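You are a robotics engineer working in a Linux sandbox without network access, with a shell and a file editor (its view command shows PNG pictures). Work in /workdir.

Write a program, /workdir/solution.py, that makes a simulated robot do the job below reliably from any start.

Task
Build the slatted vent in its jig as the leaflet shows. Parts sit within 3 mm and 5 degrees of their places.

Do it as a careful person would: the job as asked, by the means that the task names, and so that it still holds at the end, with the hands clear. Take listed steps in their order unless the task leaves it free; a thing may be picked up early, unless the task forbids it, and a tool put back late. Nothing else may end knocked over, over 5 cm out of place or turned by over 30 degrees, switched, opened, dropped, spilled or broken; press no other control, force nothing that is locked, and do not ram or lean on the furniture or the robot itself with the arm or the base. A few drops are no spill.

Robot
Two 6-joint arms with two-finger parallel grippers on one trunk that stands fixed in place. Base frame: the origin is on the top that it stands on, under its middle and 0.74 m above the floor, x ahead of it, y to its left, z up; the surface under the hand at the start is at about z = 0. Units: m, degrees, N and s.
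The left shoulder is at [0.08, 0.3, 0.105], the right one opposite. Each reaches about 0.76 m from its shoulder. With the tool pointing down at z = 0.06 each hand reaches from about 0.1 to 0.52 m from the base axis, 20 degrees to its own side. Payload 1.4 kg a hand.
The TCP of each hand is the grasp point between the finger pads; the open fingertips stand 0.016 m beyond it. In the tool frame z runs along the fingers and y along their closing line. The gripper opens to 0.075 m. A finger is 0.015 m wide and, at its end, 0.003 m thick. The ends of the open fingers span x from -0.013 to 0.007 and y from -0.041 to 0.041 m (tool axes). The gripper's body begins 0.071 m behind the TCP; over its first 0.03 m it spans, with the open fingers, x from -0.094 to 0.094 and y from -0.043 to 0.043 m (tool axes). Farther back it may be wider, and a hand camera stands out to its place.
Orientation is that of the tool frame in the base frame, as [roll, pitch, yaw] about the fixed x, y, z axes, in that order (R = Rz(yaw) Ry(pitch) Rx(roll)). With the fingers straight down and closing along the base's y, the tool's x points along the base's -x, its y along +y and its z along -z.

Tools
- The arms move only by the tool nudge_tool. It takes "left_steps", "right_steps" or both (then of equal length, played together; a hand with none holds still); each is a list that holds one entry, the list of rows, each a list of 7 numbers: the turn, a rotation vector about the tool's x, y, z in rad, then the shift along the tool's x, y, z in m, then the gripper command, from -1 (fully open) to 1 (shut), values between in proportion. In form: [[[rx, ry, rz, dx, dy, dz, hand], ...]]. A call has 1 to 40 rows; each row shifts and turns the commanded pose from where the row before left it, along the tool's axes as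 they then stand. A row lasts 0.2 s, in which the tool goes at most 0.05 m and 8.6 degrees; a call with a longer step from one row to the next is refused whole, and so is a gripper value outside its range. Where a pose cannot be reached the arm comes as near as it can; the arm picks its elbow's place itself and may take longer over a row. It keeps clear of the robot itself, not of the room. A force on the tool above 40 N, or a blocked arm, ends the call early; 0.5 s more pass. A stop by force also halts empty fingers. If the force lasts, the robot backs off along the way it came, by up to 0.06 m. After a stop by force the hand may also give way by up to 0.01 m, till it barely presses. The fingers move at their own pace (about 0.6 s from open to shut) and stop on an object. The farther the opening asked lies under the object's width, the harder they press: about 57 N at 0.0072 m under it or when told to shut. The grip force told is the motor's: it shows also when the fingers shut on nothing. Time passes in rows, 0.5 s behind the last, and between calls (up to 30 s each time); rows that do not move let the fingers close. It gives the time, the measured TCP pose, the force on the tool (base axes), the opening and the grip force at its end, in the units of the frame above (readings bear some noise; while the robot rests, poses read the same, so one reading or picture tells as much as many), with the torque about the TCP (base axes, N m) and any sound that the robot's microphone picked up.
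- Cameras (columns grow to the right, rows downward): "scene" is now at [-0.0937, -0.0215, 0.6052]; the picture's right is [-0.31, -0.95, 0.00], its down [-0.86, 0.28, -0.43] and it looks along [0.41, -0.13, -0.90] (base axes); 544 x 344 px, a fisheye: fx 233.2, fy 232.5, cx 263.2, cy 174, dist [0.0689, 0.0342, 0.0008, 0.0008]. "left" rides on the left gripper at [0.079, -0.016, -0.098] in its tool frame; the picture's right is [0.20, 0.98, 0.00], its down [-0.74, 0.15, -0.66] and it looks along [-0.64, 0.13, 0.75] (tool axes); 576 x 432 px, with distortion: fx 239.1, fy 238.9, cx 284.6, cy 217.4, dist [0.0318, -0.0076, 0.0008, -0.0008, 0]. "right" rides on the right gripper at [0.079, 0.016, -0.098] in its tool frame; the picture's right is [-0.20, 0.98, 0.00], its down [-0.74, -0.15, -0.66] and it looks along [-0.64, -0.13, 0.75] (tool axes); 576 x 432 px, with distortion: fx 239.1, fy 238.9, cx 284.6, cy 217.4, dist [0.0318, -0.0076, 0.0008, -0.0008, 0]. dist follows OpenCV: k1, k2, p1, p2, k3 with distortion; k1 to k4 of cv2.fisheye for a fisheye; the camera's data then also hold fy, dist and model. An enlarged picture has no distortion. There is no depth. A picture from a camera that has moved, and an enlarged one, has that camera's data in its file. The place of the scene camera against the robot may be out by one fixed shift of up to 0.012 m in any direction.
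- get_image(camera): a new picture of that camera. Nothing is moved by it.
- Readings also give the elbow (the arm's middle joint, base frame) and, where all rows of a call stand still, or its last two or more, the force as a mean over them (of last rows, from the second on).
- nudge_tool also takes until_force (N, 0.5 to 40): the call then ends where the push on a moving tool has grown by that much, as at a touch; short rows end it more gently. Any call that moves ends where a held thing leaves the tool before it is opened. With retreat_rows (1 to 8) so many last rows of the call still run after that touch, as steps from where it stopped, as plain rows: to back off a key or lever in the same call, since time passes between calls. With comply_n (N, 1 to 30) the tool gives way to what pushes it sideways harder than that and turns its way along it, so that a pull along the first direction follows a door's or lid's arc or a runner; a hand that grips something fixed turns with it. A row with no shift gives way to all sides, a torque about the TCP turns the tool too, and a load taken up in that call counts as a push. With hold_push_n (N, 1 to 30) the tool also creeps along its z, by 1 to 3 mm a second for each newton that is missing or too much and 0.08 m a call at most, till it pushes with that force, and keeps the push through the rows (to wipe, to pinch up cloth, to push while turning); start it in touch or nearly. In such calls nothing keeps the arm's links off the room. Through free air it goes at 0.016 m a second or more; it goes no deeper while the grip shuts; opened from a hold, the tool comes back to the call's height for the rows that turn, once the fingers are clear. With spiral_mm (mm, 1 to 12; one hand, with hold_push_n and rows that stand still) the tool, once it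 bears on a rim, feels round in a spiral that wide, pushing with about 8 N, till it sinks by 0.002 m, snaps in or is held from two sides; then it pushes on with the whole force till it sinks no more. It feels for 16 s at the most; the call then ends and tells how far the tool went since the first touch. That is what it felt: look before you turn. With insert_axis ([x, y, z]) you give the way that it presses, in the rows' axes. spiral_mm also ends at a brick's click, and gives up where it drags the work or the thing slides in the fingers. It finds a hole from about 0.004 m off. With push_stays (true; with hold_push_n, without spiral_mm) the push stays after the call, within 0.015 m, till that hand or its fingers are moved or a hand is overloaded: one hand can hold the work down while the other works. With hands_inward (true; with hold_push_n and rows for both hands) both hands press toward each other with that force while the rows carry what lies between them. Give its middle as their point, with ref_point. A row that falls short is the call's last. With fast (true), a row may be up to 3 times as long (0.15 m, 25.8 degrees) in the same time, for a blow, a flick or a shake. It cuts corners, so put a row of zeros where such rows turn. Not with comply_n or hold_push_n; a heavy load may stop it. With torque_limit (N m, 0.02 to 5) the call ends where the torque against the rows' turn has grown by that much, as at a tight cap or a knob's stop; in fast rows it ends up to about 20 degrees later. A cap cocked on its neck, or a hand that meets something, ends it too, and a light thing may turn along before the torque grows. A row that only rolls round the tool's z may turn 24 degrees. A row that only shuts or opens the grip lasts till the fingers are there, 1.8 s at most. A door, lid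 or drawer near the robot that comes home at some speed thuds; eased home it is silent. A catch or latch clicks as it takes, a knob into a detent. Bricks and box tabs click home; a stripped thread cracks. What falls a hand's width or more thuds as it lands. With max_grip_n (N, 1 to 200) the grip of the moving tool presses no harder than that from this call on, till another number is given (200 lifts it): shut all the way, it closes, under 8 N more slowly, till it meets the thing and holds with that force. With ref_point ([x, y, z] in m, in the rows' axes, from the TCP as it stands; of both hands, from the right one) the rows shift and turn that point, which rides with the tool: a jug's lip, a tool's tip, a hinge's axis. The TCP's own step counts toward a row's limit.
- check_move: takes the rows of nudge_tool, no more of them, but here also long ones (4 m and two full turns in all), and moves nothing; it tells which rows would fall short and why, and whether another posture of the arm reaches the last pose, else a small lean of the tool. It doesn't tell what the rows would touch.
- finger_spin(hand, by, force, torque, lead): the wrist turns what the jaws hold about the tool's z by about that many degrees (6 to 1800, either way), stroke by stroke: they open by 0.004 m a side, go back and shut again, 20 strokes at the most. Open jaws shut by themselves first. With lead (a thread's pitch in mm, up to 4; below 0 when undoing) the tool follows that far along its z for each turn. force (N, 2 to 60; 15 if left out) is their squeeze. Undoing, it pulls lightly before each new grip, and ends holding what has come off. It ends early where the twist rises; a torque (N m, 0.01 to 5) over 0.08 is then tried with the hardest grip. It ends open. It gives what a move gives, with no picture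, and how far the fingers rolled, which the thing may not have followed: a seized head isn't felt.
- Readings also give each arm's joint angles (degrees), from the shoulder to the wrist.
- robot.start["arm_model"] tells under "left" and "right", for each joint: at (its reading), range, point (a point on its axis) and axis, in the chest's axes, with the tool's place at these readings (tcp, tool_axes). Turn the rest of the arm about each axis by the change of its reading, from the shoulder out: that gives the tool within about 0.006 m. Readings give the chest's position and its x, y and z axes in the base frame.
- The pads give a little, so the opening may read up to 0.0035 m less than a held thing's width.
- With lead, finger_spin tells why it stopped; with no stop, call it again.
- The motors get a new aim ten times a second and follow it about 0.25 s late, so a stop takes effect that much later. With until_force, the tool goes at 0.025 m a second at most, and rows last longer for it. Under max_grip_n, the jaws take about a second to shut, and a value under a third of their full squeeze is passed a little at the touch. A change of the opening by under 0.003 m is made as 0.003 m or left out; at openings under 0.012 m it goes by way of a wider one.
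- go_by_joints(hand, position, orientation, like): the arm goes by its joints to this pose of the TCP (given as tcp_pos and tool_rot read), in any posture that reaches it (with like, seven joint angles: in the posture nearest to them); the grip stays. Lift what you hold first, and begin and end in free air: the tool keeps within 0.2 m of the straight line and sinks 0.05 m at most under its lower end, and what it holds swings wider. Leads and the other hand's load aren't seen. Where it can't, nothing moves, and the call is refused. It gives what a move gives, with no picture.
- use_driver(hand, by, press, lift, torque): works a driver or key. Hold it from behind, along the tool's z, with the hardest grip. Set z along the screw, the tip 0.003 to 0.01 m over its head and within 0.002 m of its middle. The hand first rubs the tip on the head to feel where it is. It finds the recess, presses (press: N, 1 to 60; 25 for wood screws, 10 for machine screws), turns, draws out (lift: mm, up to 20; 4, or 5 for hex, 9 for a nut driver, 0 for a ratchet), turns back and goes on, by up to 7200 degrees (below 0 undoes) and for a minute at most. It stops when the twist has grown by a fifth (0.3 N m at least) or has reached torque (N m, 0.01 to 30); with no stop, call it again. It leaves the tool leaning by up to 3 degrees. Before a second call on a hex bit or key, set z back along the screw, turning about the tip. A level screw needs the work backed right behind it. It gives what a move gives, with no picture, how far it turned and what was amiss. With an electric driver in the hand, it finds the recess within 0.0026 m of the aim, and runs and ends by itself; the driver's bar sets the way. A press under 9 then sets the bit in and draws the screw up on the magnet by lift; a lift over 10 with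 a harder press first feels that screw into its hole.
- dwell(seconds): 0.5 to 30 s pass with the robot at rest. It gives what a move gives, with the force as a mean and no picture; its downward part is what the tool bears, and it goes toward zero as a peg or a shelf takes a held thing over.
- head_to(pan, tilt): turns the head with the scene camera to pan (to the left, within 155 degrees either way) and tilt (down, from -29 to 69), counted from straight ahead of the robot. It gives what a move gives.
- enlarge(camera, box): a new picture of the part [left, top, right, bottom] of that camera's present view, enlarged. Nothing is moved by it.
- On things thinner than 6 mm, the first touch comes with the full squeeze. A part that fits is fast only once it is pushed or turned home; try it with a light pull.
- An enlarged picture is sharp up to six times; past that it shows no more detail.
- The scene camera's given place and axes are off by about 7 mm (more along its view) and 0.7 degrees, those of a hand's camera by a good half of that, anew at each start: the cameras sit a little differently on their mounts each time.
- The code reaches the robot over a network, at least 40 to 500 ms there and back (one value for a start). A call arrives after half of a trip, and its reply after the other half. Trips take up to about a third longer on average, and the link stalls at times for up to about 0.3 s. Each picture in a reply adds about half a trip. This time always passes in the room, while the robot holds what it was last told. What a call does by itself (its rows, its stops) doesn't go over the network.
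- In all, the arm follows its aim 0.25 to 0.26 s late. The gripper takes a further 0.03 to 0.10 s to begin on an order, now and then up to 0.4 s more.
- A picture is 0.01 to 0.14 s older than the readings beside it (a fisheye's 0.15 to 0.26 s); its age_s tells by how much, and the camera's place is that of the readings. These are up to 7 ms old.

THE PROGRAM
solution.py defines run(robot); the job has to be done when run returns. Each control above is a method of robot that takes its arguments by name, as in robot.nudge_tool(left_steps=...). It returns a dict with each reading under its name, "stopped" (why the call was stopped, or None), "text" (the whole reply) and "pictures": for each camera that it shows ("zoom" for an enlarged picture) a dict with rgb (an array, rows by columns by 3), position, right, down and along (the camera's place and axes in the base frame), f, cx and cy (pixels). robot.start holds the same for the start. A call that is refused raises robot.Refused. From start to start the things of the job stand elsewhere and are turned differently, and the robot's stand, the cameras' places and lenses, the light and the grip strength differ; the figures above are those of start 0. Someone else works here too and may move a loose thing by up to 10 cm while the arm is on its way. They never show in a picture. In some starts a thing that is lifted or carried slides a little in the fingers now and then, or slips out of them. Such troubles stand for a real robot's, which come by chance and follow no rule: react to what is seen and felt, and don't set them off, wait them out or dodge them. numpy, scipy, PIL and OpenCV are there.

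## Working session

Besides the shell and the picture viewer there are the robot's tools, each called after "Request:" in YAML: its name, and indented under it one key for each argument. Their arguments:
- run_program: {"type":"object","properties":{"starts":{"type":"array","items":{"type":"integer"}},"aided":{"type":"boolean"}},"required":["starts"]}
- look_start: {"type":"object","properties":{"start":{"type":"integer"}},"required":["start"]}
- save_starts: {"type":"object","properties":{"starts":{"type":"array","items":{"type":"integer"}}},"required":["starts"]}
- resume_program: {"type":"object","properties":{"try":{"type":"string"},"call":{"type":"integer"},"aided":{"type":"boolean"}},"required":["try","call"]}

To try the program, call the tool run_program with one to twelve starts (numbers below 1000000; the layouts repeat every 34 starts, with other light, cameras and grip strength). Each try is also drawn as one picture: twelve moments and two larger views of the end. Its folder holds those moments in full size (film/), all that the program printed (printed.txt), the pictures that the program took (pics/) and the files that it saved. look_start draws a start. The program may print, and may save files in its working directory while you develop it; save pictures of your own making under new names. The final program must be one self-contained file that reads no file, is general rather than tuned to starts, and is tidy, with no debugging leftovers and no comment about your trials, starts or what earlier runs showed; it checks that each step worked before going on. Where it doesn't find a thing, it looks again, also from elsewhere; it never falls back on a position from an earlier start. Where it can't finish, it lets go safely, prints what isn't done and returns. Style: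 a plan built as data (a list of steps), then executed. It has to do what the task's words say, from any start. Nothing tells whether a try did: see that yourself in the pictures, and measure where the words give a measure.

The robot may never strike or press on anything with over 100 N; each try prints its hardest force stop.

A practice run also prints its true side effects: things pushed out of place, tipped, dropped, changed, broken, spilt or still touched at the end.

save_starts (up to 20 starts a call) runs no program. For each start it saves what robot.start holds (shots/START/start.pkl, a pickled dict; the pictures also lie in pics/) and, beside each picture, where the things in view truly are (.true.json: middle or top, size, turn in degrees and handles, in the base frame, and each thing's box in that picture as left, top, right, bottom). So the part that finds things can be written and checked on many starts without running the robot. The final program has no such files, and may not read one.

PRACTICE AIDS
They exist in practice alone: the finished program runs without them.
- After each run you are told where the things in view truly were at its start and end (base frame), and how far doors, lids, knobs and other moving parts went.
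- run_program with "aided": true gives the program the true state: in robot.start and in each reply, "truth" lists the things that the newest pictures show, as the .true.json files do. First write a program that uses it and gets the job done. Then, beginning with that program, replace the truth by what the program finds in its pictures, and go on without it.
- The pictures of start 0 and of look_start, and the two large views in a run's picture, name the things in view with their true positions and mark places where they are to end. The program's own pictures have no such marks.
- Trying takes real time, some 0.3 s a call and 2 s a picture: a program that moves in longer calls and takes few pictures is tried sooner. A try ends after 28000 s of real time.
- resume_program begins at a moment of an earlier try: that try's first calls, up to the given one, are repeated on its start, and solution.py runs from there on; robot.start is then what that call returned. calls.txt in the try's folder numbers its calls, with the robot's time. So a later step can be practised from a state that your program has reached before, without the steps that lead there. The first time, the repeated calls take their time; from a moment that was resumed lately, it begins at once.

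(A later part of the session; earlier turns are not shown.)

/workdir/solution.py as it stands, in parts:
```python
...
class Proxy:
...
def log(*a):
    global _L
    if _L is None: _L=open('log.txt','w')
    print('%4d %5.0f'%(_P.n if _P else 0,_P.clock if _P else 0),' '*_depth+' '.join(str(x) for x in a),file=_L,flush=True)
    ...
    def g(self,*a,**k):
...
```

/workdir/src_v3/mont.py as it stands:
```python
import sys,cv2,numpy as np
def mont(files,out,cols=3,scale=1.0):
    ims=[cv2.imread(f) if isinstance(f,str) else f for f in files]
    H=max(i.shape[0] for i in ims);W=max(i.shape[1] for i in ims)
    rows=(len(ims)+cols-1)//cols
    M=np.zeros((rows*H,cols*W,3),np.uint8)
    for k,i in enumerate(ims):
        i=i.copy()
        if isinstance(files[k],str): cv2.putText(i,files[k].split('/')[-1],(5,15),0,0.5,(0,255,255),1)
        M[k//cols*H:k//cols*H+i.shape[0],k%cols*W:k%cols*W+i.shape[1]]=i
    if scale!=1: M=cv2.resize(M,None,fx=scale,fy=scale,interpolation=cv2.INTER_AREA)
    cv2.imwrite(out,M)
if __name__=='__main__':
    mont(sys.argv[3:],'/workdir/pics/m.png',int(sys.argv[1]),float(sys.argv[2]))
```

Request:
run_program:
  starts: [2,3,4,5,8,10,11,13,16,17,18,19]
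  aided: true

```text
start 2: the program ran to its end; ended at 1576 s after 854 calls; force stops 0; side effects: none; picture: runs/021_start2/film.png
truly, at the start (base frame, m): near jamb middle [0.271, 0.1, 0.023], turned 6.0 degrees; end board middle [0.509, -0.248, 0.023], turned 166.0 degrees; long facing middle [0.356, 0.204, 0.006], turned 0.0 degrees; short facing middle [0.461, -0.426, 0.006], turned 13.0 degrees; far jamb middle [0.365, 0.16, 0.023], turned 0.0 degrees; end board middle [0.473, -0.013, 0.023], turned 67.0 degrees; long facing middle [0.365, 0.364, 0.006], turned 36.0 degrees; short facing middle [0.341, -0.597, 0.006], turned -121.0 degrees; cedar slat middle [0.288, -0.317, 0.028], turned -90.0 degrees; cedar slat middle [0.288, -0.355, 0.028], turned -90.0 degrees; cedar slat middle [0.288, -0.393, 0.028], turned -90.0 degrees; cedar slat middle [0.288, -0.431, 0.028], turned -90.0 degrees; cedar slat middle [0.288, -0.469, 0.028], turned -90.0 degrees; cedar slat middle [0.288, -0.507, 0.028], turned -90.0 degrees; dowel middle [0.465, -0.135, 0.022], turned -90.0 degrees; dowel middle [0.465, -0.173, 0.022], turned -90.0 degrees
truly, at the end (base frame, m): near jamb middle [0.243, -0.1, 0.035], turned -90.0 degrees; end board middle [0.311, 0.022, 0.035], turned 90.0 degrees; long facing middle [0.381, -0.1, 0.064], turned -90.0 degrees; short facing middle [0.311, -0.237, 0.064], turned 90.0 degrees; far jamb middle [0.381, -0.1, 0.035], turned -90.0 degrees; end board middle [0.312, -0.222, 0.035], turned 90.0 degrees; long facing middle [0.242, -0.099, 0.064], turned -90.0 degrees; short facing middle [0.312, 0.037, 0.064], turned -90.0 degrees; cedar slat middle [0.312, -0.015, 0.038], turned -90.0 degrees; cedar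 slat middle [0.312, -0.049, 0.038], turned -90.0 degrees; cedar slat middle [0.313, -0.083, 0.038], turned -90.0 degrees; cedar slat middle [0.312, -0.117, 0.038], turned 90.0 degrees; cedar slat middle [0.311, -0.151, 0.038], turned -90.0 degrees; cedar slat middle [0.312, -0.185, 0.038], turned -90.0 degrees; dowel middle [0.243, 0.037, 0.055], turned 124.0 degrees; dowel middle [0.382, 0.037, 0.055], turned -37.0 degrees
Setback: the left arm has no clear way.
Setback: injected drop.
Setback: injected drop.
The vent is built.

start 3: the program ran to its end; ended at 1433 s after 793 calls; force stops 0; side effects: none; picture: runs/021_start3/film.png
truly, at the start (base frame, m): near jamb middle [0.388, 0.215, 0.023], turned -4.0 degrees; end board middle [0.427, 0.108, 0.023], turned -9.0 degrees; long facing middle [0.315, 0.335, 0.006], turned 3.0 degrees; short facing middle [0.429, -0.288, 0.006], turned -1.0 degrees; far jamb middle [0.408, 0.261, 0.023], turned 0.0 degrees; end board middle [0.499, 0.1, 0.023], turned -23.0 degrees; long facing middle [0.226, 0.43, 0.006], turned -180.0 degrees; short facing middle [0.499, -0.32, 0.006], turned 9.0 degrees; cedar slat middle [0.288, -0.217, 0.028], turned -90.0 degrees; cedar slat middle [0.288, -0.255, 0.028], turned -90.0 degrees; cedar slat middle [0.288, -0.293, 0.028], turned -90.0 degrees; cedar slat middle [0.288, -0.331, 0.028], turned -90.0 degrees; cedar slat middle [0.288, -0.369, 0.028], turned -90.0 degrees; cedar slat middle [0.288, -0.407, 0.028], turned -90.0 degrees; dowel middle [0.465, -0.073, 0.022], turned -90.0 degrees; dowel middle [0.465, -0.111, 0.022], turned -90.0 degrees
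truly, at the end (base frame, m): near jamb middle [0.243, 0.0, 0.035], turned -90.0 degrees; end board middle [0.312, 0.122, 0.035], turned 90.0 degrees; long facing middle [0.242, 0.0, 0.064], turned -90.0 degrees; short facing middle [0.312, -0.138, 0.064], turned -90.0 degrees; far jamb middle [0.381, 0.0, 0.035], turned -90.0 degrees; end board middle [0.311, -0.122, 0.035], turned -90.0 degrees; long facing middle [0.381, -0.001, 0.064], turned 90.0 degrees; short facing middle [0.313, 0.137, 0.064], turned 90.0 degrees; cedar slat middle [0.311, 0.085, 0.038], turned -90.0 degrees; cedar slat middle [0.312, 0.051, 0.038], turned -90.0 degrees; cedar slat middle [0.312, 0.017, 0.038], turned -90.0 degrees; cedar slat middle [0.311, -0.017, 0.038], turned -90.0 degrees; cedar slat middle [0.311, -0.051, 0.038], turned -90.0 degrees; cedar slat middle [0.312, -0.085, 0.038], turned -90.0 degrees; dowel middle [0.381, 0.137, 0.055], turned -11.0 degrees; dowel middle [0.243, 0.136, 0.055], turned -34.0 degrees
Setback: injected drop.
Setback: injected drop.
The vent is built.

start 4: the program ran to its end; ended at 5321 s after 3226 calls; force stops 4, the hardest at 49 N; side effects: none; picture: runs/021_start4/film.png
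truly, at the start (base frame, m): near jamb middle [0.379, 0.114, 0.023], turned -1.0 degrees; end board middle [0.523, -0.263, 0.023], turned -5.0 degrees; long facing middle [0.36, 0.228, 0.006], turned -2.0 degrees; short facing middle [0.41, -0.405, 0.006], turned 2.0 degrees; far jamb middle [0.234, 0.168, 0.023], turned 176.0 degrees; end board middle [0.472, 0.019, 0.023], turned 54.0 degrees; long facing middle [0.395, 0.325, 0.006], turned -13.0 degrees; short facing middle [0.533, -0.467, 0.006], turned 168.0 degrees; cedar slat middle [0.288, -0.317, 0.028], turned -90.0 degrees; cedar slat middle [0.288, -0.355, 0.028], turned -90.0 degrees; cedar slat middle [0.288, -0.393, 0.028], turned -90.0 degrees; cedar slat middle [0.288, -0.431, 0.028], turned -90.0 degrees; cedar slat middle [0.288, -0.469, 0.028], turned -90.0 degrees; cedar slat middle [0.288, -0.507, 0.028], turned -90.0 degrees; dowel middle [0.465, -0.135, 0.022], turned -90.0 degrees; dowel middle [0.465, -0.173, 0.022], turned -90.0 degrees
truly, at the end (base frame, m): near jamb middle [0.243, -0.1, 0.035], turned -90.0 degrees; end board middle [0.433, -0.137, 0.014], turned 0.0 degrees; long facing middle [0.263, -0.1, 0.064], turned -82.0 degrees; short facing middle [0.314, 0.038, 0.064], turned -89.0 degrees; far jamb middle [0.381, -0.1, 0.035], turned -90.0 degrees; end board middle [0.313, -0.222, 0.035], turned -90.0 degrees; long facing middle [0.382, -0.098, 0.064], turned -90.0 degrees; short facing middle [0.176, -0.15, 0.006], turned 1.0 degrees; cedar slat middle [0.313, -0.015, 0.038], turned -90.0 degrees; cedar slat middle [0.313, -0.049, 0.038], turned -90.0 degrees; cedar slat middle [0.313, -0.083, 0.038], turned -90.0 degrees; cedar slat middle [0.313, -0.117, 0.038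], turned 90.0 degrees; cedar slat middle [0.313, -0.151, 0.038], turned -90.0 degrees; cedar slat middle [0.313, -0.185, 0.038], turned -90.0 degrees; dowel middle [0.244, 0.036, 0.055], turned 108.0 degrees; dowel middle [0.243, -0.237, 0.055], turned -56.0 degrees
Setback: injected drop.
Setback: the left end board is not in its seat.
Setback: the left end board is not in its seat.
Setback: the left end board is not in its seat.
Setback: the left end board is not in its seat.
Setback: the left end board is not in its seat.
Setback: the left end board is not in its seat.
Setback: injected drop.
Setback: the fingers did not close on the slat.
Setback: the fingers did not close on the slat.
Setback: the fingers did not close on the slat.
Setback: the fingers did not close on the slat.
Setback: something is in the way of the left hand.
Setback: the fingers did not close on the slat.
Setback: the fingers did not close on the slat.
Setback: the right short facing does not go in.
Setback: the short facing to be put aside does not go in.
Setback: the right arm was stopped (stopped in row 2 (right hand): the force on the tool passed its limit at 40 N (the readings are from after the stop); the commanded pose is now the measured one).
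Setback: the short facing to be put aside does not go in.
Setback: the right short facing does not go in.
Setback: the short facing to be put aside does not go in.
Setback: the right arm was stopped (stopped in row 30 (right hand): the force on the tool passed its limit at 49 N (the readings are from after the stop); the commanded pose is now the measured one).
Setback: the short facing to be put aside does not go in.
Setback: the right short facing does not go in.
Setback: the right arm was stopped (stopped in row 4 (right hand): the force on the tool passed its limit at 46 N (the readings are from after the stop); the commanded pose is now the measured one).
Setback: the right arm was stopped (stopped in row 4 (right hand): the arm was blocked (forearm on something outside); the commanded pose is now the measured one).
Setback: the right short facing does not go in.
Setback: the right short facing does not go in.
Setback: the right short facing does not go in.
Setback: the right short facing does not go in.
Setback: the right arm was stopped (stopped in row 10 (right hand): the force on the tool passed its limit at 42 N (the readings are from after the stop); the commanded pose is now the measured one).
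Not done: right short facing.

start 5: the program ran to its end; ended at 1831 s after 1132 calls; force stops 0; side effects: none; picture: runs/021_start5/film.png
truly, at the start (base frame, m): near jamb middle [0.407, 0.198, 0.023], turned -1.0 degrees; end board middle [0.443, 0.086, 0.023], turned -1.0 degrees; long facing middle [0.356, 0.339, 0.006], turned 3.0 degrees; short facing middle [0.412, -0.282, 0.006], turned 3.0 degrees; far jamb middle [0.328, 0.262, 0.023], turned 3.0 degrees; end board middle [0.518, 0.094, 0.023], turned -8.0 degrees; long facing middle [0.25, 0.44, 0.006], turned 168.0 degrees; short facing middle [0.493, -0.349, 0.006], turned -7.0 degrees; cedar slat middle [0.288, -0.217, 0.028], turned -90.0 degrees; cedar slat middle [0.288, -0.255, 0.028], turned -90.0 degrees; cedar slat middle [0.288, -0.293, 0.028], turned -90.0 degrees; cedar slat middle [0.288, -0.331, 0.028], turned -90.0 degrees; cedar slat middle [0.288, -0.369, 0.028], turned -90.0 degrees; cedar slat middle [0.288, -0.407, 0.028], turned -90.0 degrees; dowel middle [0.465, -0.035, 0.022], turned -90.0 degrees; dowel middle [0.465, -0.073, 0.022], turned -90.0 degrees
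truly, at the end (base frame, m): near jamb middle [0.243, 0.0, 0.035], turned -90.0 degrees; end board middle [0.312, 0.122, 0.035], turned 90.0 degrees; long facing middle [0.381, -0.001, 0.064], turned -90.0 degrees; short facing middle [0.311, -0.137, 0.064], turned -90.0 degrees; far jamb middle [0.381, 0.0, 0.035], turned -90.0 degrees; end board middle [0.312, -0.122, 0.035], turned 90.0 degrees; long facing middle [0.242, 0.0, 0.064], turned 90.0 degrees; short facing middle [0.312, 0.136, 0.064], turned -90.0 degrees; cedar slat middle [0.311, 0.084, 0.038], turned -90.0 degrees; cedar slat middle [0.311, 0.05, 0.038], turned -90.0 degrees; cedar slat middle [0.311, 0.016, 0.038], turned -90.0 degrees; cedar slat middle [0.311, -0.018, 0.038], turned -90.0 degrees; cedar slat middle [0.311, -0.052, 0.038], turned -90.0 degrees; cedar slat middle [0.312, -0.086, 0.038], turned -90.0 degrees; dowel middle [0.242, 0.136, 0.055], turned -34.0 degrees; dowel middle [0.381, 0.136, 0.055], turned -102.0 degrees
Setback: injected drop.
Setback: injected drop.
Setback: the slat is not where it was.
Setback: the slat is not where it was.
Setback: the slat is not where it was.
Setback: the right arm has no clear way.
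Setback: the right arm has no clear way.
Setback: the right arm has no clear way.
Setback: the right arm has no clear way.
Setback: the right arm has no clear way.
Setback: the right arm has no clear way.
Setback: the right arm has no clear way.
Setback: the right arm has no clear way.
Setback: the long facing is not where it was.
The vent is built.

start 8: the program ran to its end; ended at 1487 s after 859 calls; force stops 0; side effects: none; picture: runs/021_start8/film.png
truly, at the start (base frame, m): near jamb middle [0.297, 0.205, 0.023], turned -3.0 degrees; end board middle [0.449, 0.094, 0.023], turned 9.0 degrees; long facing middle [0.441, 0.326, 0.006], turned 2.0 degrees; short facing middle [0.41, -0.514, 0.006], turned 67.0 degrees; far jamb middle [0.368, 0.257, 0.023], turned -3.0 degrees; end board middle [0.496, 0.148, 0.023], turned 5.0 degrees; long facing middle [0.29, 0.472, 0.006], turned 13.0 degrees; short facing middle [0.532, -0.27, 0.006], turned -9.0 degrees; cedar slat middle [0.288, -0.217, 0.028], turned -90.0 degrees; cedar slat middle [0.288, -0.255, 0.028], turned -90.0 degrees; cedar slat middle [0.288, -0.293, 0.028], turned -90.0 degrees; cedar slat middle [0.288, -0.331, 0.028], turned -90.0 degrees; cedar slat middle [0.288, -0.369, 0.028], turned -90.0 degrees; cedar slat middle [0.288, -0.407, 0.028], turned -90.0 degrees; dowel middle [0.465, -0.073, 0.022], turned -90.0 degrees; dowel middle [0.465, -0.111, 0.022], turned -90.0 degrees
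truly, at the end (base frame, m): near jamb middle [0.243, 0.0, 0.035], turned -90.0 degrees; end board middle [0.311, -0.122, 0.035], turned -90.0 degrees; long facing middle [0.381, 0.0, 0.064], turned 90.0 degrees; short facing middle [0.311, -0.138, 0.064], turned 90.0 degrees; far jamb middle [0.381, 0.0, 0.035], turned -90.0 degrees; end board middle [0.311, 0.122, 0.035], turned -90.0 degrees; long facing middle [0.242, 0.0, 0.064], turned -90.0 degrees; short facing middle [0.311, 0.136, 0.064], turned -90.0 degrees; cedar slat middle [0.311, 0.084, 0.038], turned -90.0 degrees; cedar slat middle [0.311, 0.05, 0.038], turned -90.0 degrees; cedar slat middle [0.311, 0.016, 0.038], turned -90.0 degrees; cedar slat middle [0.311, -0.018, 0.038], turned -90.0 degrees; cedar slat middle [0.311, -0.052, 0.038], turned -90.0 degrees; cedar slat middle [0.311, -0.086, 0.038], turned -90.0 degrees; dowel middle [0.242, 0.136, 0.055], turned -34.0 degrees; dowel middle [0.381, 0.136, 0.055], turned -101.0 degrees
Setback: injected drop.
Setback: injected drop.
The vent is built.

start 10: the program ran to its end; ended at 1234 s after 642 calls; force stops 0; side effects: none; picture: runs/021_start10/film.png
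truly, at the start (base frame, m): near jamb middle [0.295, 0.173, 0.023], turned -4.0 degrees; end board middle [0.448, 0.064, 0.023], turned -30.0 degrees; long facing middle [0.391, 0.285, 0.006], turned 4.0 degrees; short facing middle [0.404, -0.384, 0.006], turned -175.0 degrees; far jamb middle [0.287, 0.229, 0.023], turned 0.0 degrees; end board middle [0.54, -0.153, 0.023], turned 2.0 degrees; long facing middle [0.302, 0.415, 0.006], turned 166.0 degrees; short facing middle [0.491, -0.35, 0.006], turned 6.0 degrees; cedar slat middle [0.288, -0.267, 0.028], turned -90.0 degrees; cedar slat middle [0.288, -0.305, 0.028], turned -90.0 degrees; cedar slat middle [0.288, -0.343, 0.028], turned -90.0 degrees; cedar slat middle [0.288, -0.381, 0.028], turned -90.0 degrees; cedar slat middle [0.288, -0.419, 0.028], turned -90.0 degrees; cedar slat middle [0.288, -0.457, 0.028], turned -90.0 degrees; dowel middle [0.465, -0.085, 0.022], turned -90.0 degrees; dowel middle [0.465, -0.123, 0.022], turned -90.0 degrees
truly, at the end (base frame, m): near jamb middle [0.243, -0.05, 0.035], turned -90.0 degrees; end board middle [0.312, 0.072, 0.035], turned 90.0 degrees; long facing middle [0.391, 0.285, 0.006], turned 4.0 degrees; short facing middle [0.404, -0.384, 0.006], turned -175.0 degrees; far jamb middle [0.381, -0.05, 0.035], turned -90.0 degrees; end board middle [0.312, -0.172, 0.035], turned 90.0 degrees; long facing middle [0.302, 0.415, 0.006], turned 166.0 degrees; short facing middle [0.491, -0.35, 0.006], turned 6.0 degrees; cedar slat middle [0.311, 0.035, 0.038], turned -90.0 degrees; cedar slat middle [0.312, 0.001, 0.038], turned -90.0 degrees; cedar slat middle [0.311, -0.033, 0.038], turned -90.0 degrees; cedar slat middle [0.312, -0.067, 0.038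], turned -90.0 degrees; cedar slat middle [0.311, -0.101, 0.038], turned -90.0 degrees; cedar slat middle [0.337, -0.237, 0.014], turned 90.0 degrees
Setback: injected drop.
Setback: the end board is not where it was.
Setback: injected drop.
Setback: no hand can bring the slat 6 to its place.
Setback: no hand can bring the slat 6 to its place.
Setback: no hand can bring the slat 6 to its place.
Setback: no hand can bring the slat 6 to its place.
Setback: no hand can bring the slat 6 to its place.
Setback: no hand can bring the slat 6 to its place.
Setback: no hand can bring the slat 6 to its place.
Setback: no hand can bring the slat 6 to its place.
Setback: no hand can bring the slat 6 to its place.
Setback: no hand can bring the slat 6 to its place.
Setback: no hand can bring the slat 6 to its place.
Setback: no hand can bring the slat 6 to its place.
Setback: no hand can bring the slat 6 to its place.
Not done: slat 6, near left dowel, far left dowel, near right dowel, far right dowel, near long facing, far long facing, left short facing, right short facing.

start 11: the program ran to its end; ended at 1609 s after 837 calls; force stops 0; side effects: none; picture: runs/021_start11/film.png
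truly, at the start (base frame, m): near jamb middle [0.312, 0.204, 0.023], turned -10.0 degrees; end board middle [0.539, 0.028, 0.023], turned -179.0 degrees; long facing middle [0.376, 0.321, 0.006], turned -3.0 degrees; short facing middle [0.407, -0.34, 0.006], turned -1.0 degrees; far jamb middle [0.381, 0.263, 0.023], turned 0.0 degrees; end board middle [0.5, 0.142, 0.023], turned -4.0 degrees; long facing middle [0.359, 0.415, 0.006], turned -10.0 degrees; short facing middle [0.54, -0.382, 0.006], turned 3.0 degrees; cedar slat middle [0.288, -0.217, 0.028], turned -90.0 degrees; cedar slat middle [0.288, -0.255, 0.028], turned -90.0 degrees; cedar slat middle [0.288, -0.293, 0.028], turned -90.0 degrees; cedar slat middle [0.288, -0.331, 0.028], turned -90.0 degrees; cedar slat middle [0.288, -0.369, 0.028], turned -90.0 degrees; cedar slat middle [0.288, -0.407, 0.028], turned -90.0 degrees; dowel middle [0.465, -0.035, 0.022], turned -90.0 degrees; dowel middle [0.465, -0.073, 0.022], turned -90.0 degrees
truly, at the end (base frame, m): near jamb middle [0.243, 0.0, 0.035], turned -90.0 degrees; end board middle [0.312, -0.122, 0.035], turned -90.0 degrees; long facing middle [0.382, 0.0, 0.064], turned -90.0 degrees; short facing middle [0.314, 0.137, 0.064], turned 90.0 degrees; far jamb middle [0.381, 0.0, 0.035], turned -90.0 degrees; end board middle [0.312, 0.122, 0.035], turned -90.0 degrees; long facing middle [0.243, 0.0, 0.064], turned -90.0 degrees; short facing middle [0.311, -0.138, 0.064], turned -90.0 degrees; cedar slat middle [0.312, 0.085, 0.038], turned -90.0 degrees; cedar slat middle [0.312, 0.051, 0.038], turned -90.0 degrees; cedar slat middle [0.312, 0.017, 0.038], turned -90.0 degrees; cedar slat middle [0.312, -0.017, 0.038], turned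 90.0 degrees; cedar slat middle [0.312, -0.051, 0.038], turned -90.0 degrees; cedar slat middle [0.312, -0.085, 0.038], turned -90.0 degrees; dowel middle [0.382, 0.137, 0.055], turned -101.0 degrees; dowel middle [0.38, -0.137, 0.055], turned -124.0 degrees
Setback: the left arm was stopped (stopped in row 8 (left hand): the held thing left the tool; the commanded pose is now the measured one).
Setback: injected drop.
Setback: the left arm was stopped (stopped in row 8 (left hand): the held thing left the tool; the commanded pose is now the measured one).
Setback: injected drop.
The vent is built.

start 13: the program ran to its end; ended at 4152 s after 2447 calls; force stops 0; side effects: none; picture: runs/021_start13/film.png
truly, at the start (base frame, m): near jamb middle [0.281, 0.217, 0.023], turned 2.0 degrees; end board middle [0.435, 0.11, 0.023], turned -1.0 degrees; long facing middle [0.386, 0.32, 0.006], turned -2.0 degrees; short facing middle [0.289, -0.508, 0.006], turned -110.0 degrees; far jamb middle [0.359, 0.265, 0.023], turned -2.0 degrees; end board middle [0.484, 0.127, 0.023], turned 15.0 degrees; long facing middle [0.345, 0.386, 0.006], turned -1.0 degrees; short facing middle [0.491, -0.303, 0.006], turned -87.0 degrees; cedar slat middle [0.288, -0.217, 0.028], turned -90.0 degrees; cedar slat middle [0.288, -0.255, 0.028], turned -90.0 degrees; cedar slat middle [0.288, -0.293, 0.028], turned -90.0 degrees; cedar slat middle [0.288, -0.331, 0.028], turned -90.0 degrees; cedar slat middle [0.288, -0.369, 0.028], turned -90.0 degrees; cedar slat middle [0.288, -0.407, 0.028], turned -90.0 degrees; dowel middle [0.465, -0.035, 0.022], turned -90.0 degrees; dowel middle [0.465, -0.073, 0.022], turned -90.0 degrees
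truly, at the end (base frame, m): near jamb middle [0.243, 0.0, 0.035], turned -90.0 degrees; end board middle [0.311, 0.122, 0.035], turned 90.0 degrees; long facing middle [0.386, 0.32, 0.006], turned -2.0 degrees; short facing middle [0.289, -0.508, 0.006], turned -110.0 degrees; far jamb middle [0.381, 0.0, 0.035], turned -90.0 degrees; end board middle [0.311, -0.122, 0.035], turned 90.0 degrees; long facing middle [0.345, 0.386, 0.006], turned -1.0 degrees; short facing middle [0.491, -0.303, 0.006], turned -87.0 degrees; cedar slat middle [0.311, 0.084, 0.038], turned -90.0 degrees; cedar slat middle [0.311, 0.05, 0.038], turned -90.0 degrees; cedar slat middle [0.311, 0.016, 0.038], turned -90.0 degrees; cedar slat middle [0.311, -0.018, 0.038], turned -90.0 degrees; cedar slat middle [0.311, -0.052, 0.038], turned -90.0 degrees; cedar slat middle [0.311, -0.086, 0.038], turned -90.0 degrees
Setback: the left arm was stopped (stopped in row 6 (left hand): the held thing left the tool; the commanded pose is now the measured one).
Setback: the left arm was stopped (stopped in row 9 (left hand): the held thing left the tool; the commanded pose is now the measured one).
Setback: the far jamb is not to be seen in the left hand.
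Setback: injected drop.
Setback: injected drop.
Setback: the dowel is not where it was.
Setback: the dowel is not where it was.
Setback: the dowel is not where it was.
Setback: the dowel is not where it was.
Setback: the dowel is not where it was.
Setback: no hand can bring the far right dowel to its place.
Setback: no hand can bring the far right dowel to its place.
Setback: no hand can bring the far right dowel to its place.
Setback: no hand can bring the far right dowel to its place.
Setback: no hand can bring the far right dowel to its place.
Setback: no hand can bring the far right dowel to its place.
Setback: no hand can bring the far right dowel to its place.
Setback: no hand can bring the far right dowel to its place.
Setback: the dowel is not where it was.
Setback: no hand can bring the far right dowel to its place.
Setback: the dowel is not where it was.
Setback: no hand can bring the far right dowel to its place.
Setback: no hand can bring the far right dowel to its place.
Setback: no hand can bring the far right dowel to its place.
Not done: far right dowel, near long facing, far long facing, left short facing, right short facing.

start 16: the program ran to its end; ended at 1740 s after 1063 calls; force stops 0; side effects: none; picture: runs/021_start16/film.png
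truly, at the start (base frame, m): near jamb middle [0.326, 0.278, 0.023], turned 19.0 degrees; end board middle [0.465, 0.135, 0.023], turned 4.0 degrees; long facing middle [0.479, 0.38, 0.006], turned 178.0 degrees; short facing middle [0.41, -0.378, 0.006], turned -172.0 degrees; far jamb middle [0.355, 0.533, 0.023], turned -173.0 degrees; end board middle [0.512, 0.121, 0.023], turned 1.0 degrees; long facing middle [0.351, 0.445, 0.006], turned 2.0 degrees; short facing middle [0.511, -0.272, 0.006], turned -14.0 degrees; cedar slat middle [0.288, -0.167, 0.028], turned -90.0 degrees; cedar slat middle [0.288, -0.205, 0.028], turned -90.0 degrees; cedar slat middle [0.288, -0.243, 0.028], turned -90.0 degrees; cedar slat middle [0.288, -0.281, 0.028], turned -90.0 degrees; cedar slat middle [0.288, -0.319, 0.028], turned -90.0 degrees; cedar slat middle [0.288, -0.357, 0.028], turned -90.0 degrees; dowel middle [0.465, -0.061, 0.022], turned -90.0 degrees; dowel middle [0.465, -0.099, 0.022], turned -90.0 degrees
truly, at the end (base frame, m): near jamb middle [0.243, 0.05, 0.035], turned -90.0 degrees; end board middle [0.312, 0.172, 0.035], turned -90.0 degrees; long facing middle [0.381, 0.05, 0.064], turned 90.0 degrees; short facing middle [0.311, 0.187, 0.064], turned 90.0 degrees; far jamb middle [0.381, 0.05, 0.035], turned -90.0 degrees; end board middle [0.312, -0.072, 0.035], turned 90.0 degrees; long facing middle [0.242, 0.05, 0.064], turned -90.0 degrees; short facing middle [0.311, -0.088, 0.064], turned 90.0 degrees; cedar slat middle [0.312, 0.134, 0.038], turned -90.0 degrees; cedar slat middle [0.311, 0.1, 0.038], turned -90.0 degrees; cedar slat middle [0.311, 0.066, 0.038], turned -90.0 degrees; cedar slat middle [0.312, 0.032, 0.038], turned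 -90.0 degrees; cedar slat middle [0.311, -0.002, 0.038], turned -90.0 degrees; cedar slat middle [0.312, -0.036, 0.038], turned -90.0 degrees; dowel middle [0.243, 0.186, 0.055], turned -11.0 degrees; dowel middle [0.381, 0.186, 0.055], turned -34.0 degrees
Setback: injected drop.
Setback: injected drop.
Setback: the dowel is not where it was.
Setback: no hand can bring the far right dowel to its place.
Setback: the dowel is not where it was.
The vent is built.

start 17: the program ran to its end; ended at 1345 s after 808 calls; force stops 0; side effects: none; picture: runs/021_start17/film.png
truly, at the start (base frame, m): near jamb middle [0.386, 0.208, 0.023], turned 0.0 degrees; end board middle [0.451, 0.106, 0.023], turned 2.0 degrees; long facing middle [0.352, 0.32, 0.006], turned 0.0 degrees; short facing middle [0.451, -0.335, 0.006], turned 8.0 degrees; far jamb middle [0.361, 0.261, 0.023], turned -2.0 degrees; end board middle [0.538, 0.032, 0.023], turned 1.0 degrees; long facing middle [0.249, 0.489, 0.006], turned 135.0 degrees; short facing middle [0.564, -0.362, 0.006], turned -179.0 degrees; cedar slat middle [0.288, -0.217, 0.028], turned -90.0 degrees; cedar slat middle [0.288, -0.255, 0.028], turned -90.0 degrees; cedar slat middle [0.288, -0.293, 0.028], turned -90.0 degrees; cedar slat middle [0.288, -0.331, 0.028], turned -90.0 degrees; cedar slat middle [0.288, -0.369, 0.028], turned -90.0 degrees; cedar slat middle [0.288, -0.407, 0.028], turned -90.0 degrees; dowel middle [0.465, -0.073, 0.022], turned -90.0 degrees; dowel middle [0.465, -0.111, 0.022], turned -90.0 degrees
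truly, at the end (base frame, m): near jamb middle [0.243, 0.0, 0.035], turned -90.0 degrees; end board middle [0.312, 0.122, 0.035], turned 90.0 degrees; long facing middle [0.242, -0.001, 0.064], turned -90.0 degrees; short facing middle [0.311, 0.136, 0.064], turned 90.0 degrees; far jamb middle [0.381, 0.0, 0.035], turned -90.0 degrees; end board middle [0.312, -0.122, 0.035], turned 90.0 degrees; long facing middle [0.38, 0.0, 0.064], turned 90.0 degrees; short facing middle [0.311, -0.138, 0.064], turned -90.0 degrees; cedar slat middle [0.311, 0.085, 0.038], turned -90.0 degrees; cedar slat middle [0.311, 0.051, 0.038], turned -90.0 degrees; cedar slat middle [0.311, 0.017, 0.038], turned -90.0 degrees; cedar slat middle [0.311, -0.017, 0.038], turned -90.0 degrees; cedar slat middle [0.312, -0.051, 0.038], turned -90.0 degrees; cedar slat middle [0.312, -0.085, 0.038], turned -90.0 degrees; dowel middle [0.243, 0.136, 0.055], turned -11.0 degrees; dowel middle [0.381, 0.136, 0.055], turned -56.0 degrees
Setback: injected drop.
Setback: injected drop.
The vent is built.

start 18: the program ran to its end; ended at 1922 s after 998 calls; force stops 1, the hardest at 40 N; side effects: none; picture: runs/021_start18/film.png
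truly, at the start (base frame, m): near jamb middle [0.348, 0.177, 0.023], turned 7.0 degrees; end board middle [0.462, 0.025, 0.023], turned -13.0 degrees; long facing middle [0.326, 0.453, 0.006], turned -24.0 degrees; short facing middle [0.417, -0.387, 0.006], turned -11.0 degrees; far jamb middle [0.329, 0.245, 0.023], turned 4.0 degrees; end board middle [0.514, 0.016, 0.023], turned -178.0 degrees; long facing middle [0.3, 0.318, 0.006], turned 1.0 degrees; short facing middle [0.565, -0.35, 0.006], turned 8.0 degrees; cedar slat middle [0.288, -0.267, 0.028], turned -90.0 degrees; cedar slat middle [0.288, -0.305, 0.028], turned -90.0 degrees; cedar slat middle [0.288, -0.343, 0.028], turned -90.0 degrees; cedar slat middle [0.288, -0.381, 0.028], turned -90.0 degrees; cedar slat middle [0.288, -0.419, 0.028], turned -90.0 degrees; cedar slat middle [0.288, -0.457, 0.028], turned -90.0 degrees; dowel middle [0.465, -0.085, 0.022], turned -90.0 degrees; dowel middle [0.465, -0.123, 0.022], turned -90.0 degrees
truly, at the end (base frame, m): near jamb middle [0.243, -0.05, 0.035], turned -90.0 degrees; end board middle [0.311, 0.072, 0.035], turned -90.0 degrees; long facing middle [0.326, 0.453, 0.006], turned -24.0 degrees; short facing middle [0.417, -0.387, 0.006], turned -11.0 degrees; far jamb middle [0.388, -0.049, 0.036], turned -90.0 degrees; end board middle [0.311, -0.172, 0.035], turned 90.0 degrees; long facing middle [0.3, 0.318, 0.006], turned 1.0 degrees; short facing middle [0.565, -0.35, 0.006], turned 8.0 degrees; cedar slat middle [0.312, 0.035, 0.041], turned -88.0 degrees; cedar slat middle [0.312, 0.001, 0.041], turned -88.0 degrees; cedar slat middle [0.312, -0.033, 0.041], turned -88.0 degrees; cedar slat middle [0.312, -0.067, 0.041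], turned -88.0 degrees; cedar slat middle [0.312, -0.101, 0.041], turned -88.0 degrees; cedar slat middle [0.312, -0.135, 0.041], turned -88.0 degrees; dowel middle [0.242, 0.087, 0.055], turned -46.0 degrees; dowel middle [0.243, -0.187, 0.055], turned -75.0 degrees
Setback: injected drop.
Setback: the fingers did not close on the dowel.
Setback: the fingers did not close on the dowel.
Setback: the fingers did not close on the dowel.
Setback: the dowel is not where it was.
Setback: the dowel is not where it was.
Setback: the dowel is not where it was.
Setback: the dowel is not where it was.
Setback: the dowel is not where it was.
Setback: the right arm was stopped (stopped in row 13 (right hand): the force on the tool passed its limit at 40 N (the readings are from after the stop); the commanded pose is now the measured one).
Setback: the dowel is not where it was.
Setback: something is in the way of the right hand.
Not done: far right dowel, near long facing, far long facing, left short facing, right short facing.

start 19: the program ran to its end; ended at 447 s after 299 calls; force stops 0; side effects: none; picture: runs/021_start19/film.png
truly, at the start (base frame, m): near jamb middle [0.288, 0.138, 0.023], turned -3.0 degrees; end board middle [0.534, 0.019, 0.023], turned 179.0 degrees; long facing middle [0.403, 0.258, 0.006], turned 1.0 degrees; short facing middle [0.44, -0.394, 0.006], turned -17.0 degrees; far jamb middle [0.269, 0.202, 0.023], turned -3.0 degrees; end board middle [0.48, 0.001, 0.023], turned 19.0 degrees; long facing middle [0.487, 0.393, 0.006], turned -156.0 degrees; short facing middle [0.522, -0.302, 0.006], turned 180.0 degrees; cedar slat middle [0.288, -0.267, 0.028], turned -90.0 degrees; cedar slat middle [0.288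, -0.305, 0.028], turned -90.0 degrees; cedar slat middle [0.288, -0.343, 0.028], turned -90.0 degrees; cedar slat middle [0.288, -0.381, 0.028], turned -90.0 degrees; cedar slat middle [0.288, -0.419, 0.028], turned -90.0 degrees; cedar slat middle [0.288, -0.457, 0.028], turned -90.0 degrees; dowel middle [0.465, -0.085, 0.022], turned -90.0 degrees; dowel middle [0.465, -0.123, 0.022], turned -90.0 degrees
truly, at the end (base frame, m): near jamb middle [0.243, -0.05, 0.035], turned -90.0 degrees; end board middle [0.433, -0.078, 0.014], turned -180.0 degrees; long facing middle [0.403, 0.258, 0.006], turned 1.0 degrees; short facing middle [0.44, -0.394, 0.006], turned -17.0 degrees; far jamb middle [0.381, -0.05, 0.035], turned -90.0 degrees; end board middle [0.311, 0.072, 0.035], turned 90.0 degrees; long facing middle [0.487, 0.393, 0.006], turned -156.0 degrees; short facing middle [0.522, -0.302, 0.006], turned 180.0 degrees; cedar slat middle [0.288, -0.267, 0.028], turned -90.0 degrees; cedar slat middle [0.288, -0.305, 0.028], turned -90.0 degrees; cedar slat middle [0.288, -0.343, 0.028], turned -90.0 degrees; cedar slat middle [0.288, -0.381, 0.028], turned -90.0 degrees; cedar slat middle [0.288, -0.419, 0.028], turned -90.0 degrees; cedar slat middle [0.288, -0.457, 0.028], turned -90.0 degrees; dowel middle [0.467, -0.087, 0.022], turned -79.0 degrees; dowel middle [0.464, -0.123, 0.022], turned -88.0 degrees
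Setback: injected drop.
Setback: no hand can bring the right end board to its place.
Setback: no hand can bring the right end board to its place.
Setback: no hand can bring the right end board to its place.
Setback: no hand can bring the right end board to its place.
Setback: no hand can bring the right end board to its place.
Setback: no hand can bring the right end board to its place.
Setback: no hand can bring the right end board to its place.
Setback: no hand can bring the right end board to its place.
Setback: no hand can bring the right end board to its place.
Setback: no hand can bring the right end board to its place.
Setback: no hand can bring the right end board to its place.
Setback: no hand can bring the right end board to its place.
Setback: no hand can bring the right end board to its place.
Not done: right end board, slat 1, slat 2, slat 3, slat 4, slat 5, slat 6, near left dowel, far left dowel, near right dowel, far right dowel, near long facing, far long facing, left short facing, right short facing.
```

```bash
cd /workdir; ./ev 021 | sed 's/ [0-9]*:DRIFT//g' | cut -c1-1500
```

```text
021_start10 642 1233 END real 1437s [left B@117 e1 f12 w0 132:INJECT 134:injected drop 144:PUSH 170:HAND_OVER slid5/4] [right B@213 e1 f9 w3 215:the end board is not where it was out3.8 254:PUSH out3.5 267:PUSH out3.7 278:PUSH out3.6] [slat 1@291 e4 f10 w6] [slat 6@523 536:INJECT 538:injected drop 549:no hand can bring the slat 6 to its place]
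021_start11 837 1609 END real 1674s [near jamb@32 e1 f5 w2 42:the left arm was stopped (stopped in row 8 (left hand): the  slid6/0] [far jamb@105 slid15/2] [left B@145 slid4/0] [right B@186] [slat 4@317 e1 f11 w0 330:INJECT 332:injected drop 354:HAND_OVER] [far right D@571 slid3/2] [near long F@615 626:the left arm was stopped (stopped in row 8 (left hand): the  653:INJECT 655:injected drop] [left short F@733 slid3/0] [right short F@791]
021_start13 2447 4152 END real 3444s [near jamb@32 44:the left arm was stopped (stopped in row 6 (left hand): the ] [far jamb@90 e3 f12 w3 107:the left arm was stopped (stopped in row 9 (left hand): the  118:missing {'far jamb': 1} 147:HAND_OVER 156:the far jamb is not to be seen in the left hand 160:SET_DOWN slid10/3 slid3/2 slid3/0 slid3/2] [right B@318 e1 f10 w0 337:INJECT 339:injected drop 361:HAND_OVER] [near left D@610 625:INJECT 627:injected drop 639:missing {'dowel': 1} 693:the dowel is not where it was 704:missing {'dowel': 1} 716:the dowel is not where it was 727:missing {'dowel': 1}] [far left D@841 848:missing {'dowel': 1} 867:the dowel is not where it was 878:missing {'dowel': 1} 907:the dowel is not where it was 918:missing {'dowel': 1}] [near right D@1045 1052:missing {'dowel': 1} 1081:the dowel is not where it was 1092:missing {'dowel': 1}] [far right D@1211 1217:missing {'dowel': 1} 1252:no hand can bring the far right dowel to its place 1263:missing {'dowel': 1} 1340:no hand can bring the far right dowel to its place 1351:missing {'dowel': 1} 1428:no hand can bring the far right dowel to its place 1439:missing {'dowel': 1} 1516:no hand can bring the far right dowel to its place 1527:missing {'dowel': 1}]
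021_start16 1063 1740 END real 1973s [near jamb@32] [left B@119 134:INJECT 136:injected drop] [right B@176] [slat 4@325 slid2/2] [near right D@499 514:INJECT 516:injected drop 528:missing {'dowel': 1} 533:missing {'dowel': 1}] [far right D@638 644:missing {'dowel': 1} 649:missing {'dowel': 1} 663:the dowel is not where it was 674:missing {'dowel': 1} 751:no hand can bring the far right dowel to its place 762:missing {'dowel': 1} 771:missing {'dowel': 1}] [far long F@912] [left short F@951 e2 f7 w0 963:SET_DOWN]
021_start17 808 1345 END real 1603s [near jamb@32 e1 f4 w2] [far jamb@83] [left B@118] [near right D@478 slid3/4] [far right D@524 e1 f3 w2] [near long F@578] [far long F@623 634:INJECT 635:SOUND 636:injected drop] [left short F@682] [right short F@725 e1 f11 w0 725:PUSH 753:INJECT 755:injected drop]
021_start18 998 1922 END real 2122s [left B@113 e2 f4 w2] [right B@186] [near left D@403] [far left D@441 e2 f4 w2] [near right D@502] [far right D@545 e0 f9 w0 556:INJECT 558:injected drop 569:missing {'dowel': 1} 592:PUSH 610:missing {'dowel': 1} 646:the fingers did not close on the dowel 658:missing {'dowel': 1} 681:missing {'dowel': 1}]
021_start19 299 447 END real 609s [near jamb@32 e1 f4 w2] [right B@177 194:INJECT 196:injected drop 206:no hand can bring the right end board to its place]
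021_start2 854 1576 END real 1672s [near jamb@33 51:HAND_OVER 51:the left arm has no clear way 65:missing {'near jamb': 1}] [slat 4@318 e1 f17 w0 331:INJECT 333:injected drop 354:HAND_OVER] [far right D@606 slid2/1 slid3/0] [near long F@645 e1 f11 w3 659:INJECT 661:injected drop slid8/3 slid10/2 slid9/1] [far long F@729 slid2/1]
021_start3 793 1433 END real 1572s [near jamb@32 e1 f4 w2] [left B@128 e1 f10 w0 141:INJECT 143:injected drop 165:HAND_OVER] [far long F@632 643:INJECT 644:SOUND 645:injected drop slid14/1 slid24/1]
021_start4 3226 5321 END real 5373s [left B@118 e0 f13 w6 135:INJECT 137:injected drop 143:FOUND_IN_SEAT 147:PUSH 159:the left end board is not in its seat 166:FOUND_IN_SEAT 170:PUSH 181:the left end board is not in its seat 187:FOUND_IN_SEAT] [right B@299] [slat 4@446 e1 f24 w1 457:INJECT 459:injected drop 488:the fingers did not close on the slat 607:something is in the way of the left hand 637:the fingers did not close on the slat 670:the fingers did not close on the slat] [near left D@839 e1 f9 w1 out2.8] [far left D@902 e1 f3 w2] [far long F@1060 slid2/0] [left short F@1107 e1 f8 w0 slid0/3 slid0/2] [right short F@1169 e61 f185 w92 slid1/2 slid0/3 1278:the right short facing does not go in 1280:SET_DOWN 1403:the short facing to be put aside does not go in 1405:SET_DOWN slid0/4 1433:the right arm was stopped (stopped in row 2 (right hand): th]
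021_start5 1132 1831 END real 2027s [near jamb@32 e1 f4 w2] [left B@131 e1 f10 w0 144:INJECT 146:injected drop 168:HAND_OVER] [slat 3@321 e1 f18 w0 334:INJECT 336:injected drop 347:missing {'slat': 1} 372:the slat is not where it was 383:missing {'slat': 1} 408:the slat is not where it was 419:missing {'slat': 1} 458:the slat is not where it was 470:missing {'slat': 1}] [slat 6@685 e1 f4 w2] [near left D@724 e1 f13 w3] [near long F@918 923:the long facing is not where it was]
021_start8 859 1487 END real 1638s [near jamb@32 e1 f4 w2] [far jamb@86] [left B@122] [right B@164 e1 f10 w0 177:INJECT 179:injected drop 201:HAND_OVER slid3/2] [far left D@493 e1 f3 w2] [near right D@543] [far right D@589] [far long F@675 e1 f11 w0 686:INJECT 688:injected drop 710:HAND_OVER slid3/0 slid3/0] [left short F@766]
```

```bash
cd /workdir && cat > /tmp/g.sh <<'E'
g() { awk -v a=$2 -v b=$3 '$1>=a && $1<=b' runs/$1/log.txt | grep -v " settle\|DRIFT${4:+\\|$4}" | sed 's/look \(.\) inn \[[^]]*\] sup [0-9./]* /\1 /; s/others \[[^]]*\]//; s/^ *\([0-9]*\) *[0-9]* */\1 /; s/  */ /g; s/\[ /[/g; s/n [0-9] miss \[[^]]*\]//; s/miss \[[^]]*\]//' | cut -c1-${W:-200}; }
E
source /tmp/g.sh; g 021_start19 194 212; echo; g 021_start4 135 300 " go \| follow\|opening\|WITHDRAW\| lower\| part \|wiggle"; cat /tmp/s1.py; ls runs/021_start19/survey* runs/021_start4/survey* | tr '\n' ' '
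```

```text
194 go r 
194 INJECT drop 0.44 [425. -42. 130.]
195 opening 25.0 -> 25.1 F[2. 1. 1.]
196 opening 0.0 -> 0.0 F[2. 1. 1.]
196 SETBACK injected drop
196 RECOVER
197 opening 22.0 -> 22.1 F[1. -1. -2.]
199 opening 10.0 -> 9.9 F[2. 0. 0.]
200 go r 
202 presence -8.5
202 SEARCH
206 SURVEY missing {} jig [308.63 -49.23] [('end board', [432.0, -77.0, 19.0], [-0.16, 0.98, 0.12], 'est-true [-0.9 0.9 5.1] y-180.0 t66')]
206 SETBACK no hand can bring the right end board to its place
206 RECOVER
207 opening 22.0 -> 22.1 F[1. -1. -0.]
208 opening 10.0 -> 9.9 F[-0. 0. 1.]
209 SEARCH

135 INJECT drop 0.4 [450. -150. 104.]
137 SETBACK injected drop
137 RECOVER
143 presence 10.3
143 FOUND_IN_SEAT left end board 0.008684090894593304
143 SEARCH
147 SURVEY missing {} jig [316.96 -108.06] []
147 PUSH end board at [318. 14. 43.] by [-0. -0. -18.] left cost 0.3 z [0.01 -0. -1. ] tip [-37. 0. 28.] tilt 0 open 0 short 0
159 presence -10.6
159 SETBACK the left end board is not in its seat
159 RECOVER
166 presence 11.0
166 FOUND_IN_SEAT left end board 0.004013246809175067
166 SEARCH
170 SURVEY missing {} jig [316.96 -108.06] []
170 PUSH end board at [316. 14. 39.] by [-0. -0. -13.] right cost 0.3 z [-0.01 0.01 -1. ] tip [37. -0. 28.] tilt 0 open 0 short 0
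181 presence -12.4
181 SETBACK the left end board is not in its seat
181 RECOVER
187 presence 12.6
187 FOUND_IN_SEAT left end board 0.003984621332129173
187 SEARCH
191 SURVEY missing {} jig [316.96 -108.06] []
191 PUSH end board at [316. 14. 39.] by [-0. -0. -13.] left cost 0.3 z [-0.01 -0. -1. ] tip [37. 0. 28.] tilt 0 open 0 short 0
208 presence -19.9
208 SETBACK the left end board is not in its seat
208 RECOVER
214 presence 11.0
214 FOUND_IN_SEAT left end board 0.00405330517292062
214 SEARCH
218 SURVEY missing {} jig [316.96 -108.06] []
218 PUSH end board at [316. 14. 39.] by [-0. -0. -13.] right cost 0.3 z [-0.01 -0.01 -1. ] tip [37. 0. 28.] tilt 0 open 0 short 0
234 presence -9.3
234 SETBACK the left end board is not in its seat
234 RECOVER
241 presence 10.6
241 FOUND_IN_SEAT left end board 0.0040029989482492775
241 SEARCH
245 SURVEY missing {} jig [316.96 -108.06] []
245 PUSH end board at [316. 14. 38.] by [-0. -0. -13.] right cost 0.3 z [-0.01 -0.01 -1. ] tip [37. 0. 28.] tilt 0 open 0 short 0
259 presence -8.3
259 SETBACK the left end board is not in its seat
259 RECOVER
266 presence 11.5
266 FOUND_IN_SEAT left end board 0.003980420827233483
266 SEARCH
270 SURVEY missing {} jig [316.96 -108.06] []
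270 PUSH end board at [316. 14. 38.] by [-0. -0. -13.] right cost 0.3 z [-0.01 -0.01 -1. ] tip [37. 0. 28.] tilt 0 open 0 short 0
288 presence -6.3
288 SETBACK the left end board is not in its seat
288 RECOVER
295 presence 11.1
295 FOUND_IN_SEAT left end board 0.0016003168047159233
295 SEARCH
299 SURVEY missing {} jig [316.96 -108.06] []
299 ==== STEP right end board real 576s
299 PICK end board at [477. 12. 23.] up [-0. -0. 1.] right cost 2.7 z [0. 0. -1.] tip [0. 0. 3.] tilt 8 open 32 short 0
exec(open('/workdir/src/dev.py').read())
out=[]
for a in sys.argv[1:]:
    run,call=a.split(':'); B,views=load(f'/workdir/runs/{run}/survey_{call}.pkl')
    v=views[2] if len(views)>1 else views[0]
    im=np.clip(v.rgb,0,255).astype(np.uint8)[:,:,::-1].copy()
    for p in B.loose:
        if p.parent is None: wire(im,v,p.shape,p.world,(0,255,255) if p.is_adrift else (255,255,0))
    cv2.imwrite(f'/tmp/s_{len(out)}.png',im); out.append(f'/tmp/s_{len(out)}.png'); print(im.shape)
os.system('python3 /workdir/src/mont.py 2 1 '+' '.join(out))
runs/021_start19/survey_206.pkl runs/021_start19/survey_213.pkl runs/021_start19/survey_220.pkl runs/021_start19/survey_227.pkl runs/021_start19/survey_23.pkl runs/021_start19/survey_234.pkl runs/021_start19/survey_241.pkl runs/021_start19/survey_248.pkl runs/021_start19/survey_255.pkl runs/021_start19/survey_262.pkl runs/021_start19/survey_269.pkl runs/021_start19/survey_276.pkl runs/021_start19/survey_283.pkl runs/021_start19/survey_290.pkl runs/021_start19/survey_297.pkl runs/021_start4/survey_147.pkl runs/021_start4/survey_170.pkl runs/021_start4/survey_191.pkl runs/021_start4/survey_218.pkl runs/021_start4/survey_2230.pkl runs/021_start4/survey_23.pkl runs/021_start4/survey_245.pkl runs/021_start4/survey_2637.pkl runs/021_start4/survey_270.pkl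 runs/021_start4/survey_2884.pkl runs/021_start4/survey_299.pkl runs/021_start4/survey_3054.pkl runs/021_start4/survey_3222.pkl runs/021_start4/survey_470.pkl runs/021_start4/survey_501.pkl runs/021_start4/survey_526.pkl runs/021_start4/survey_559.pkl runs/021_start4/survey_590.pkl runs/021_start4/survey_619.pkl runs/021_start4/survey_650.pkl runs/021_start4/survey_683.pkl 
```

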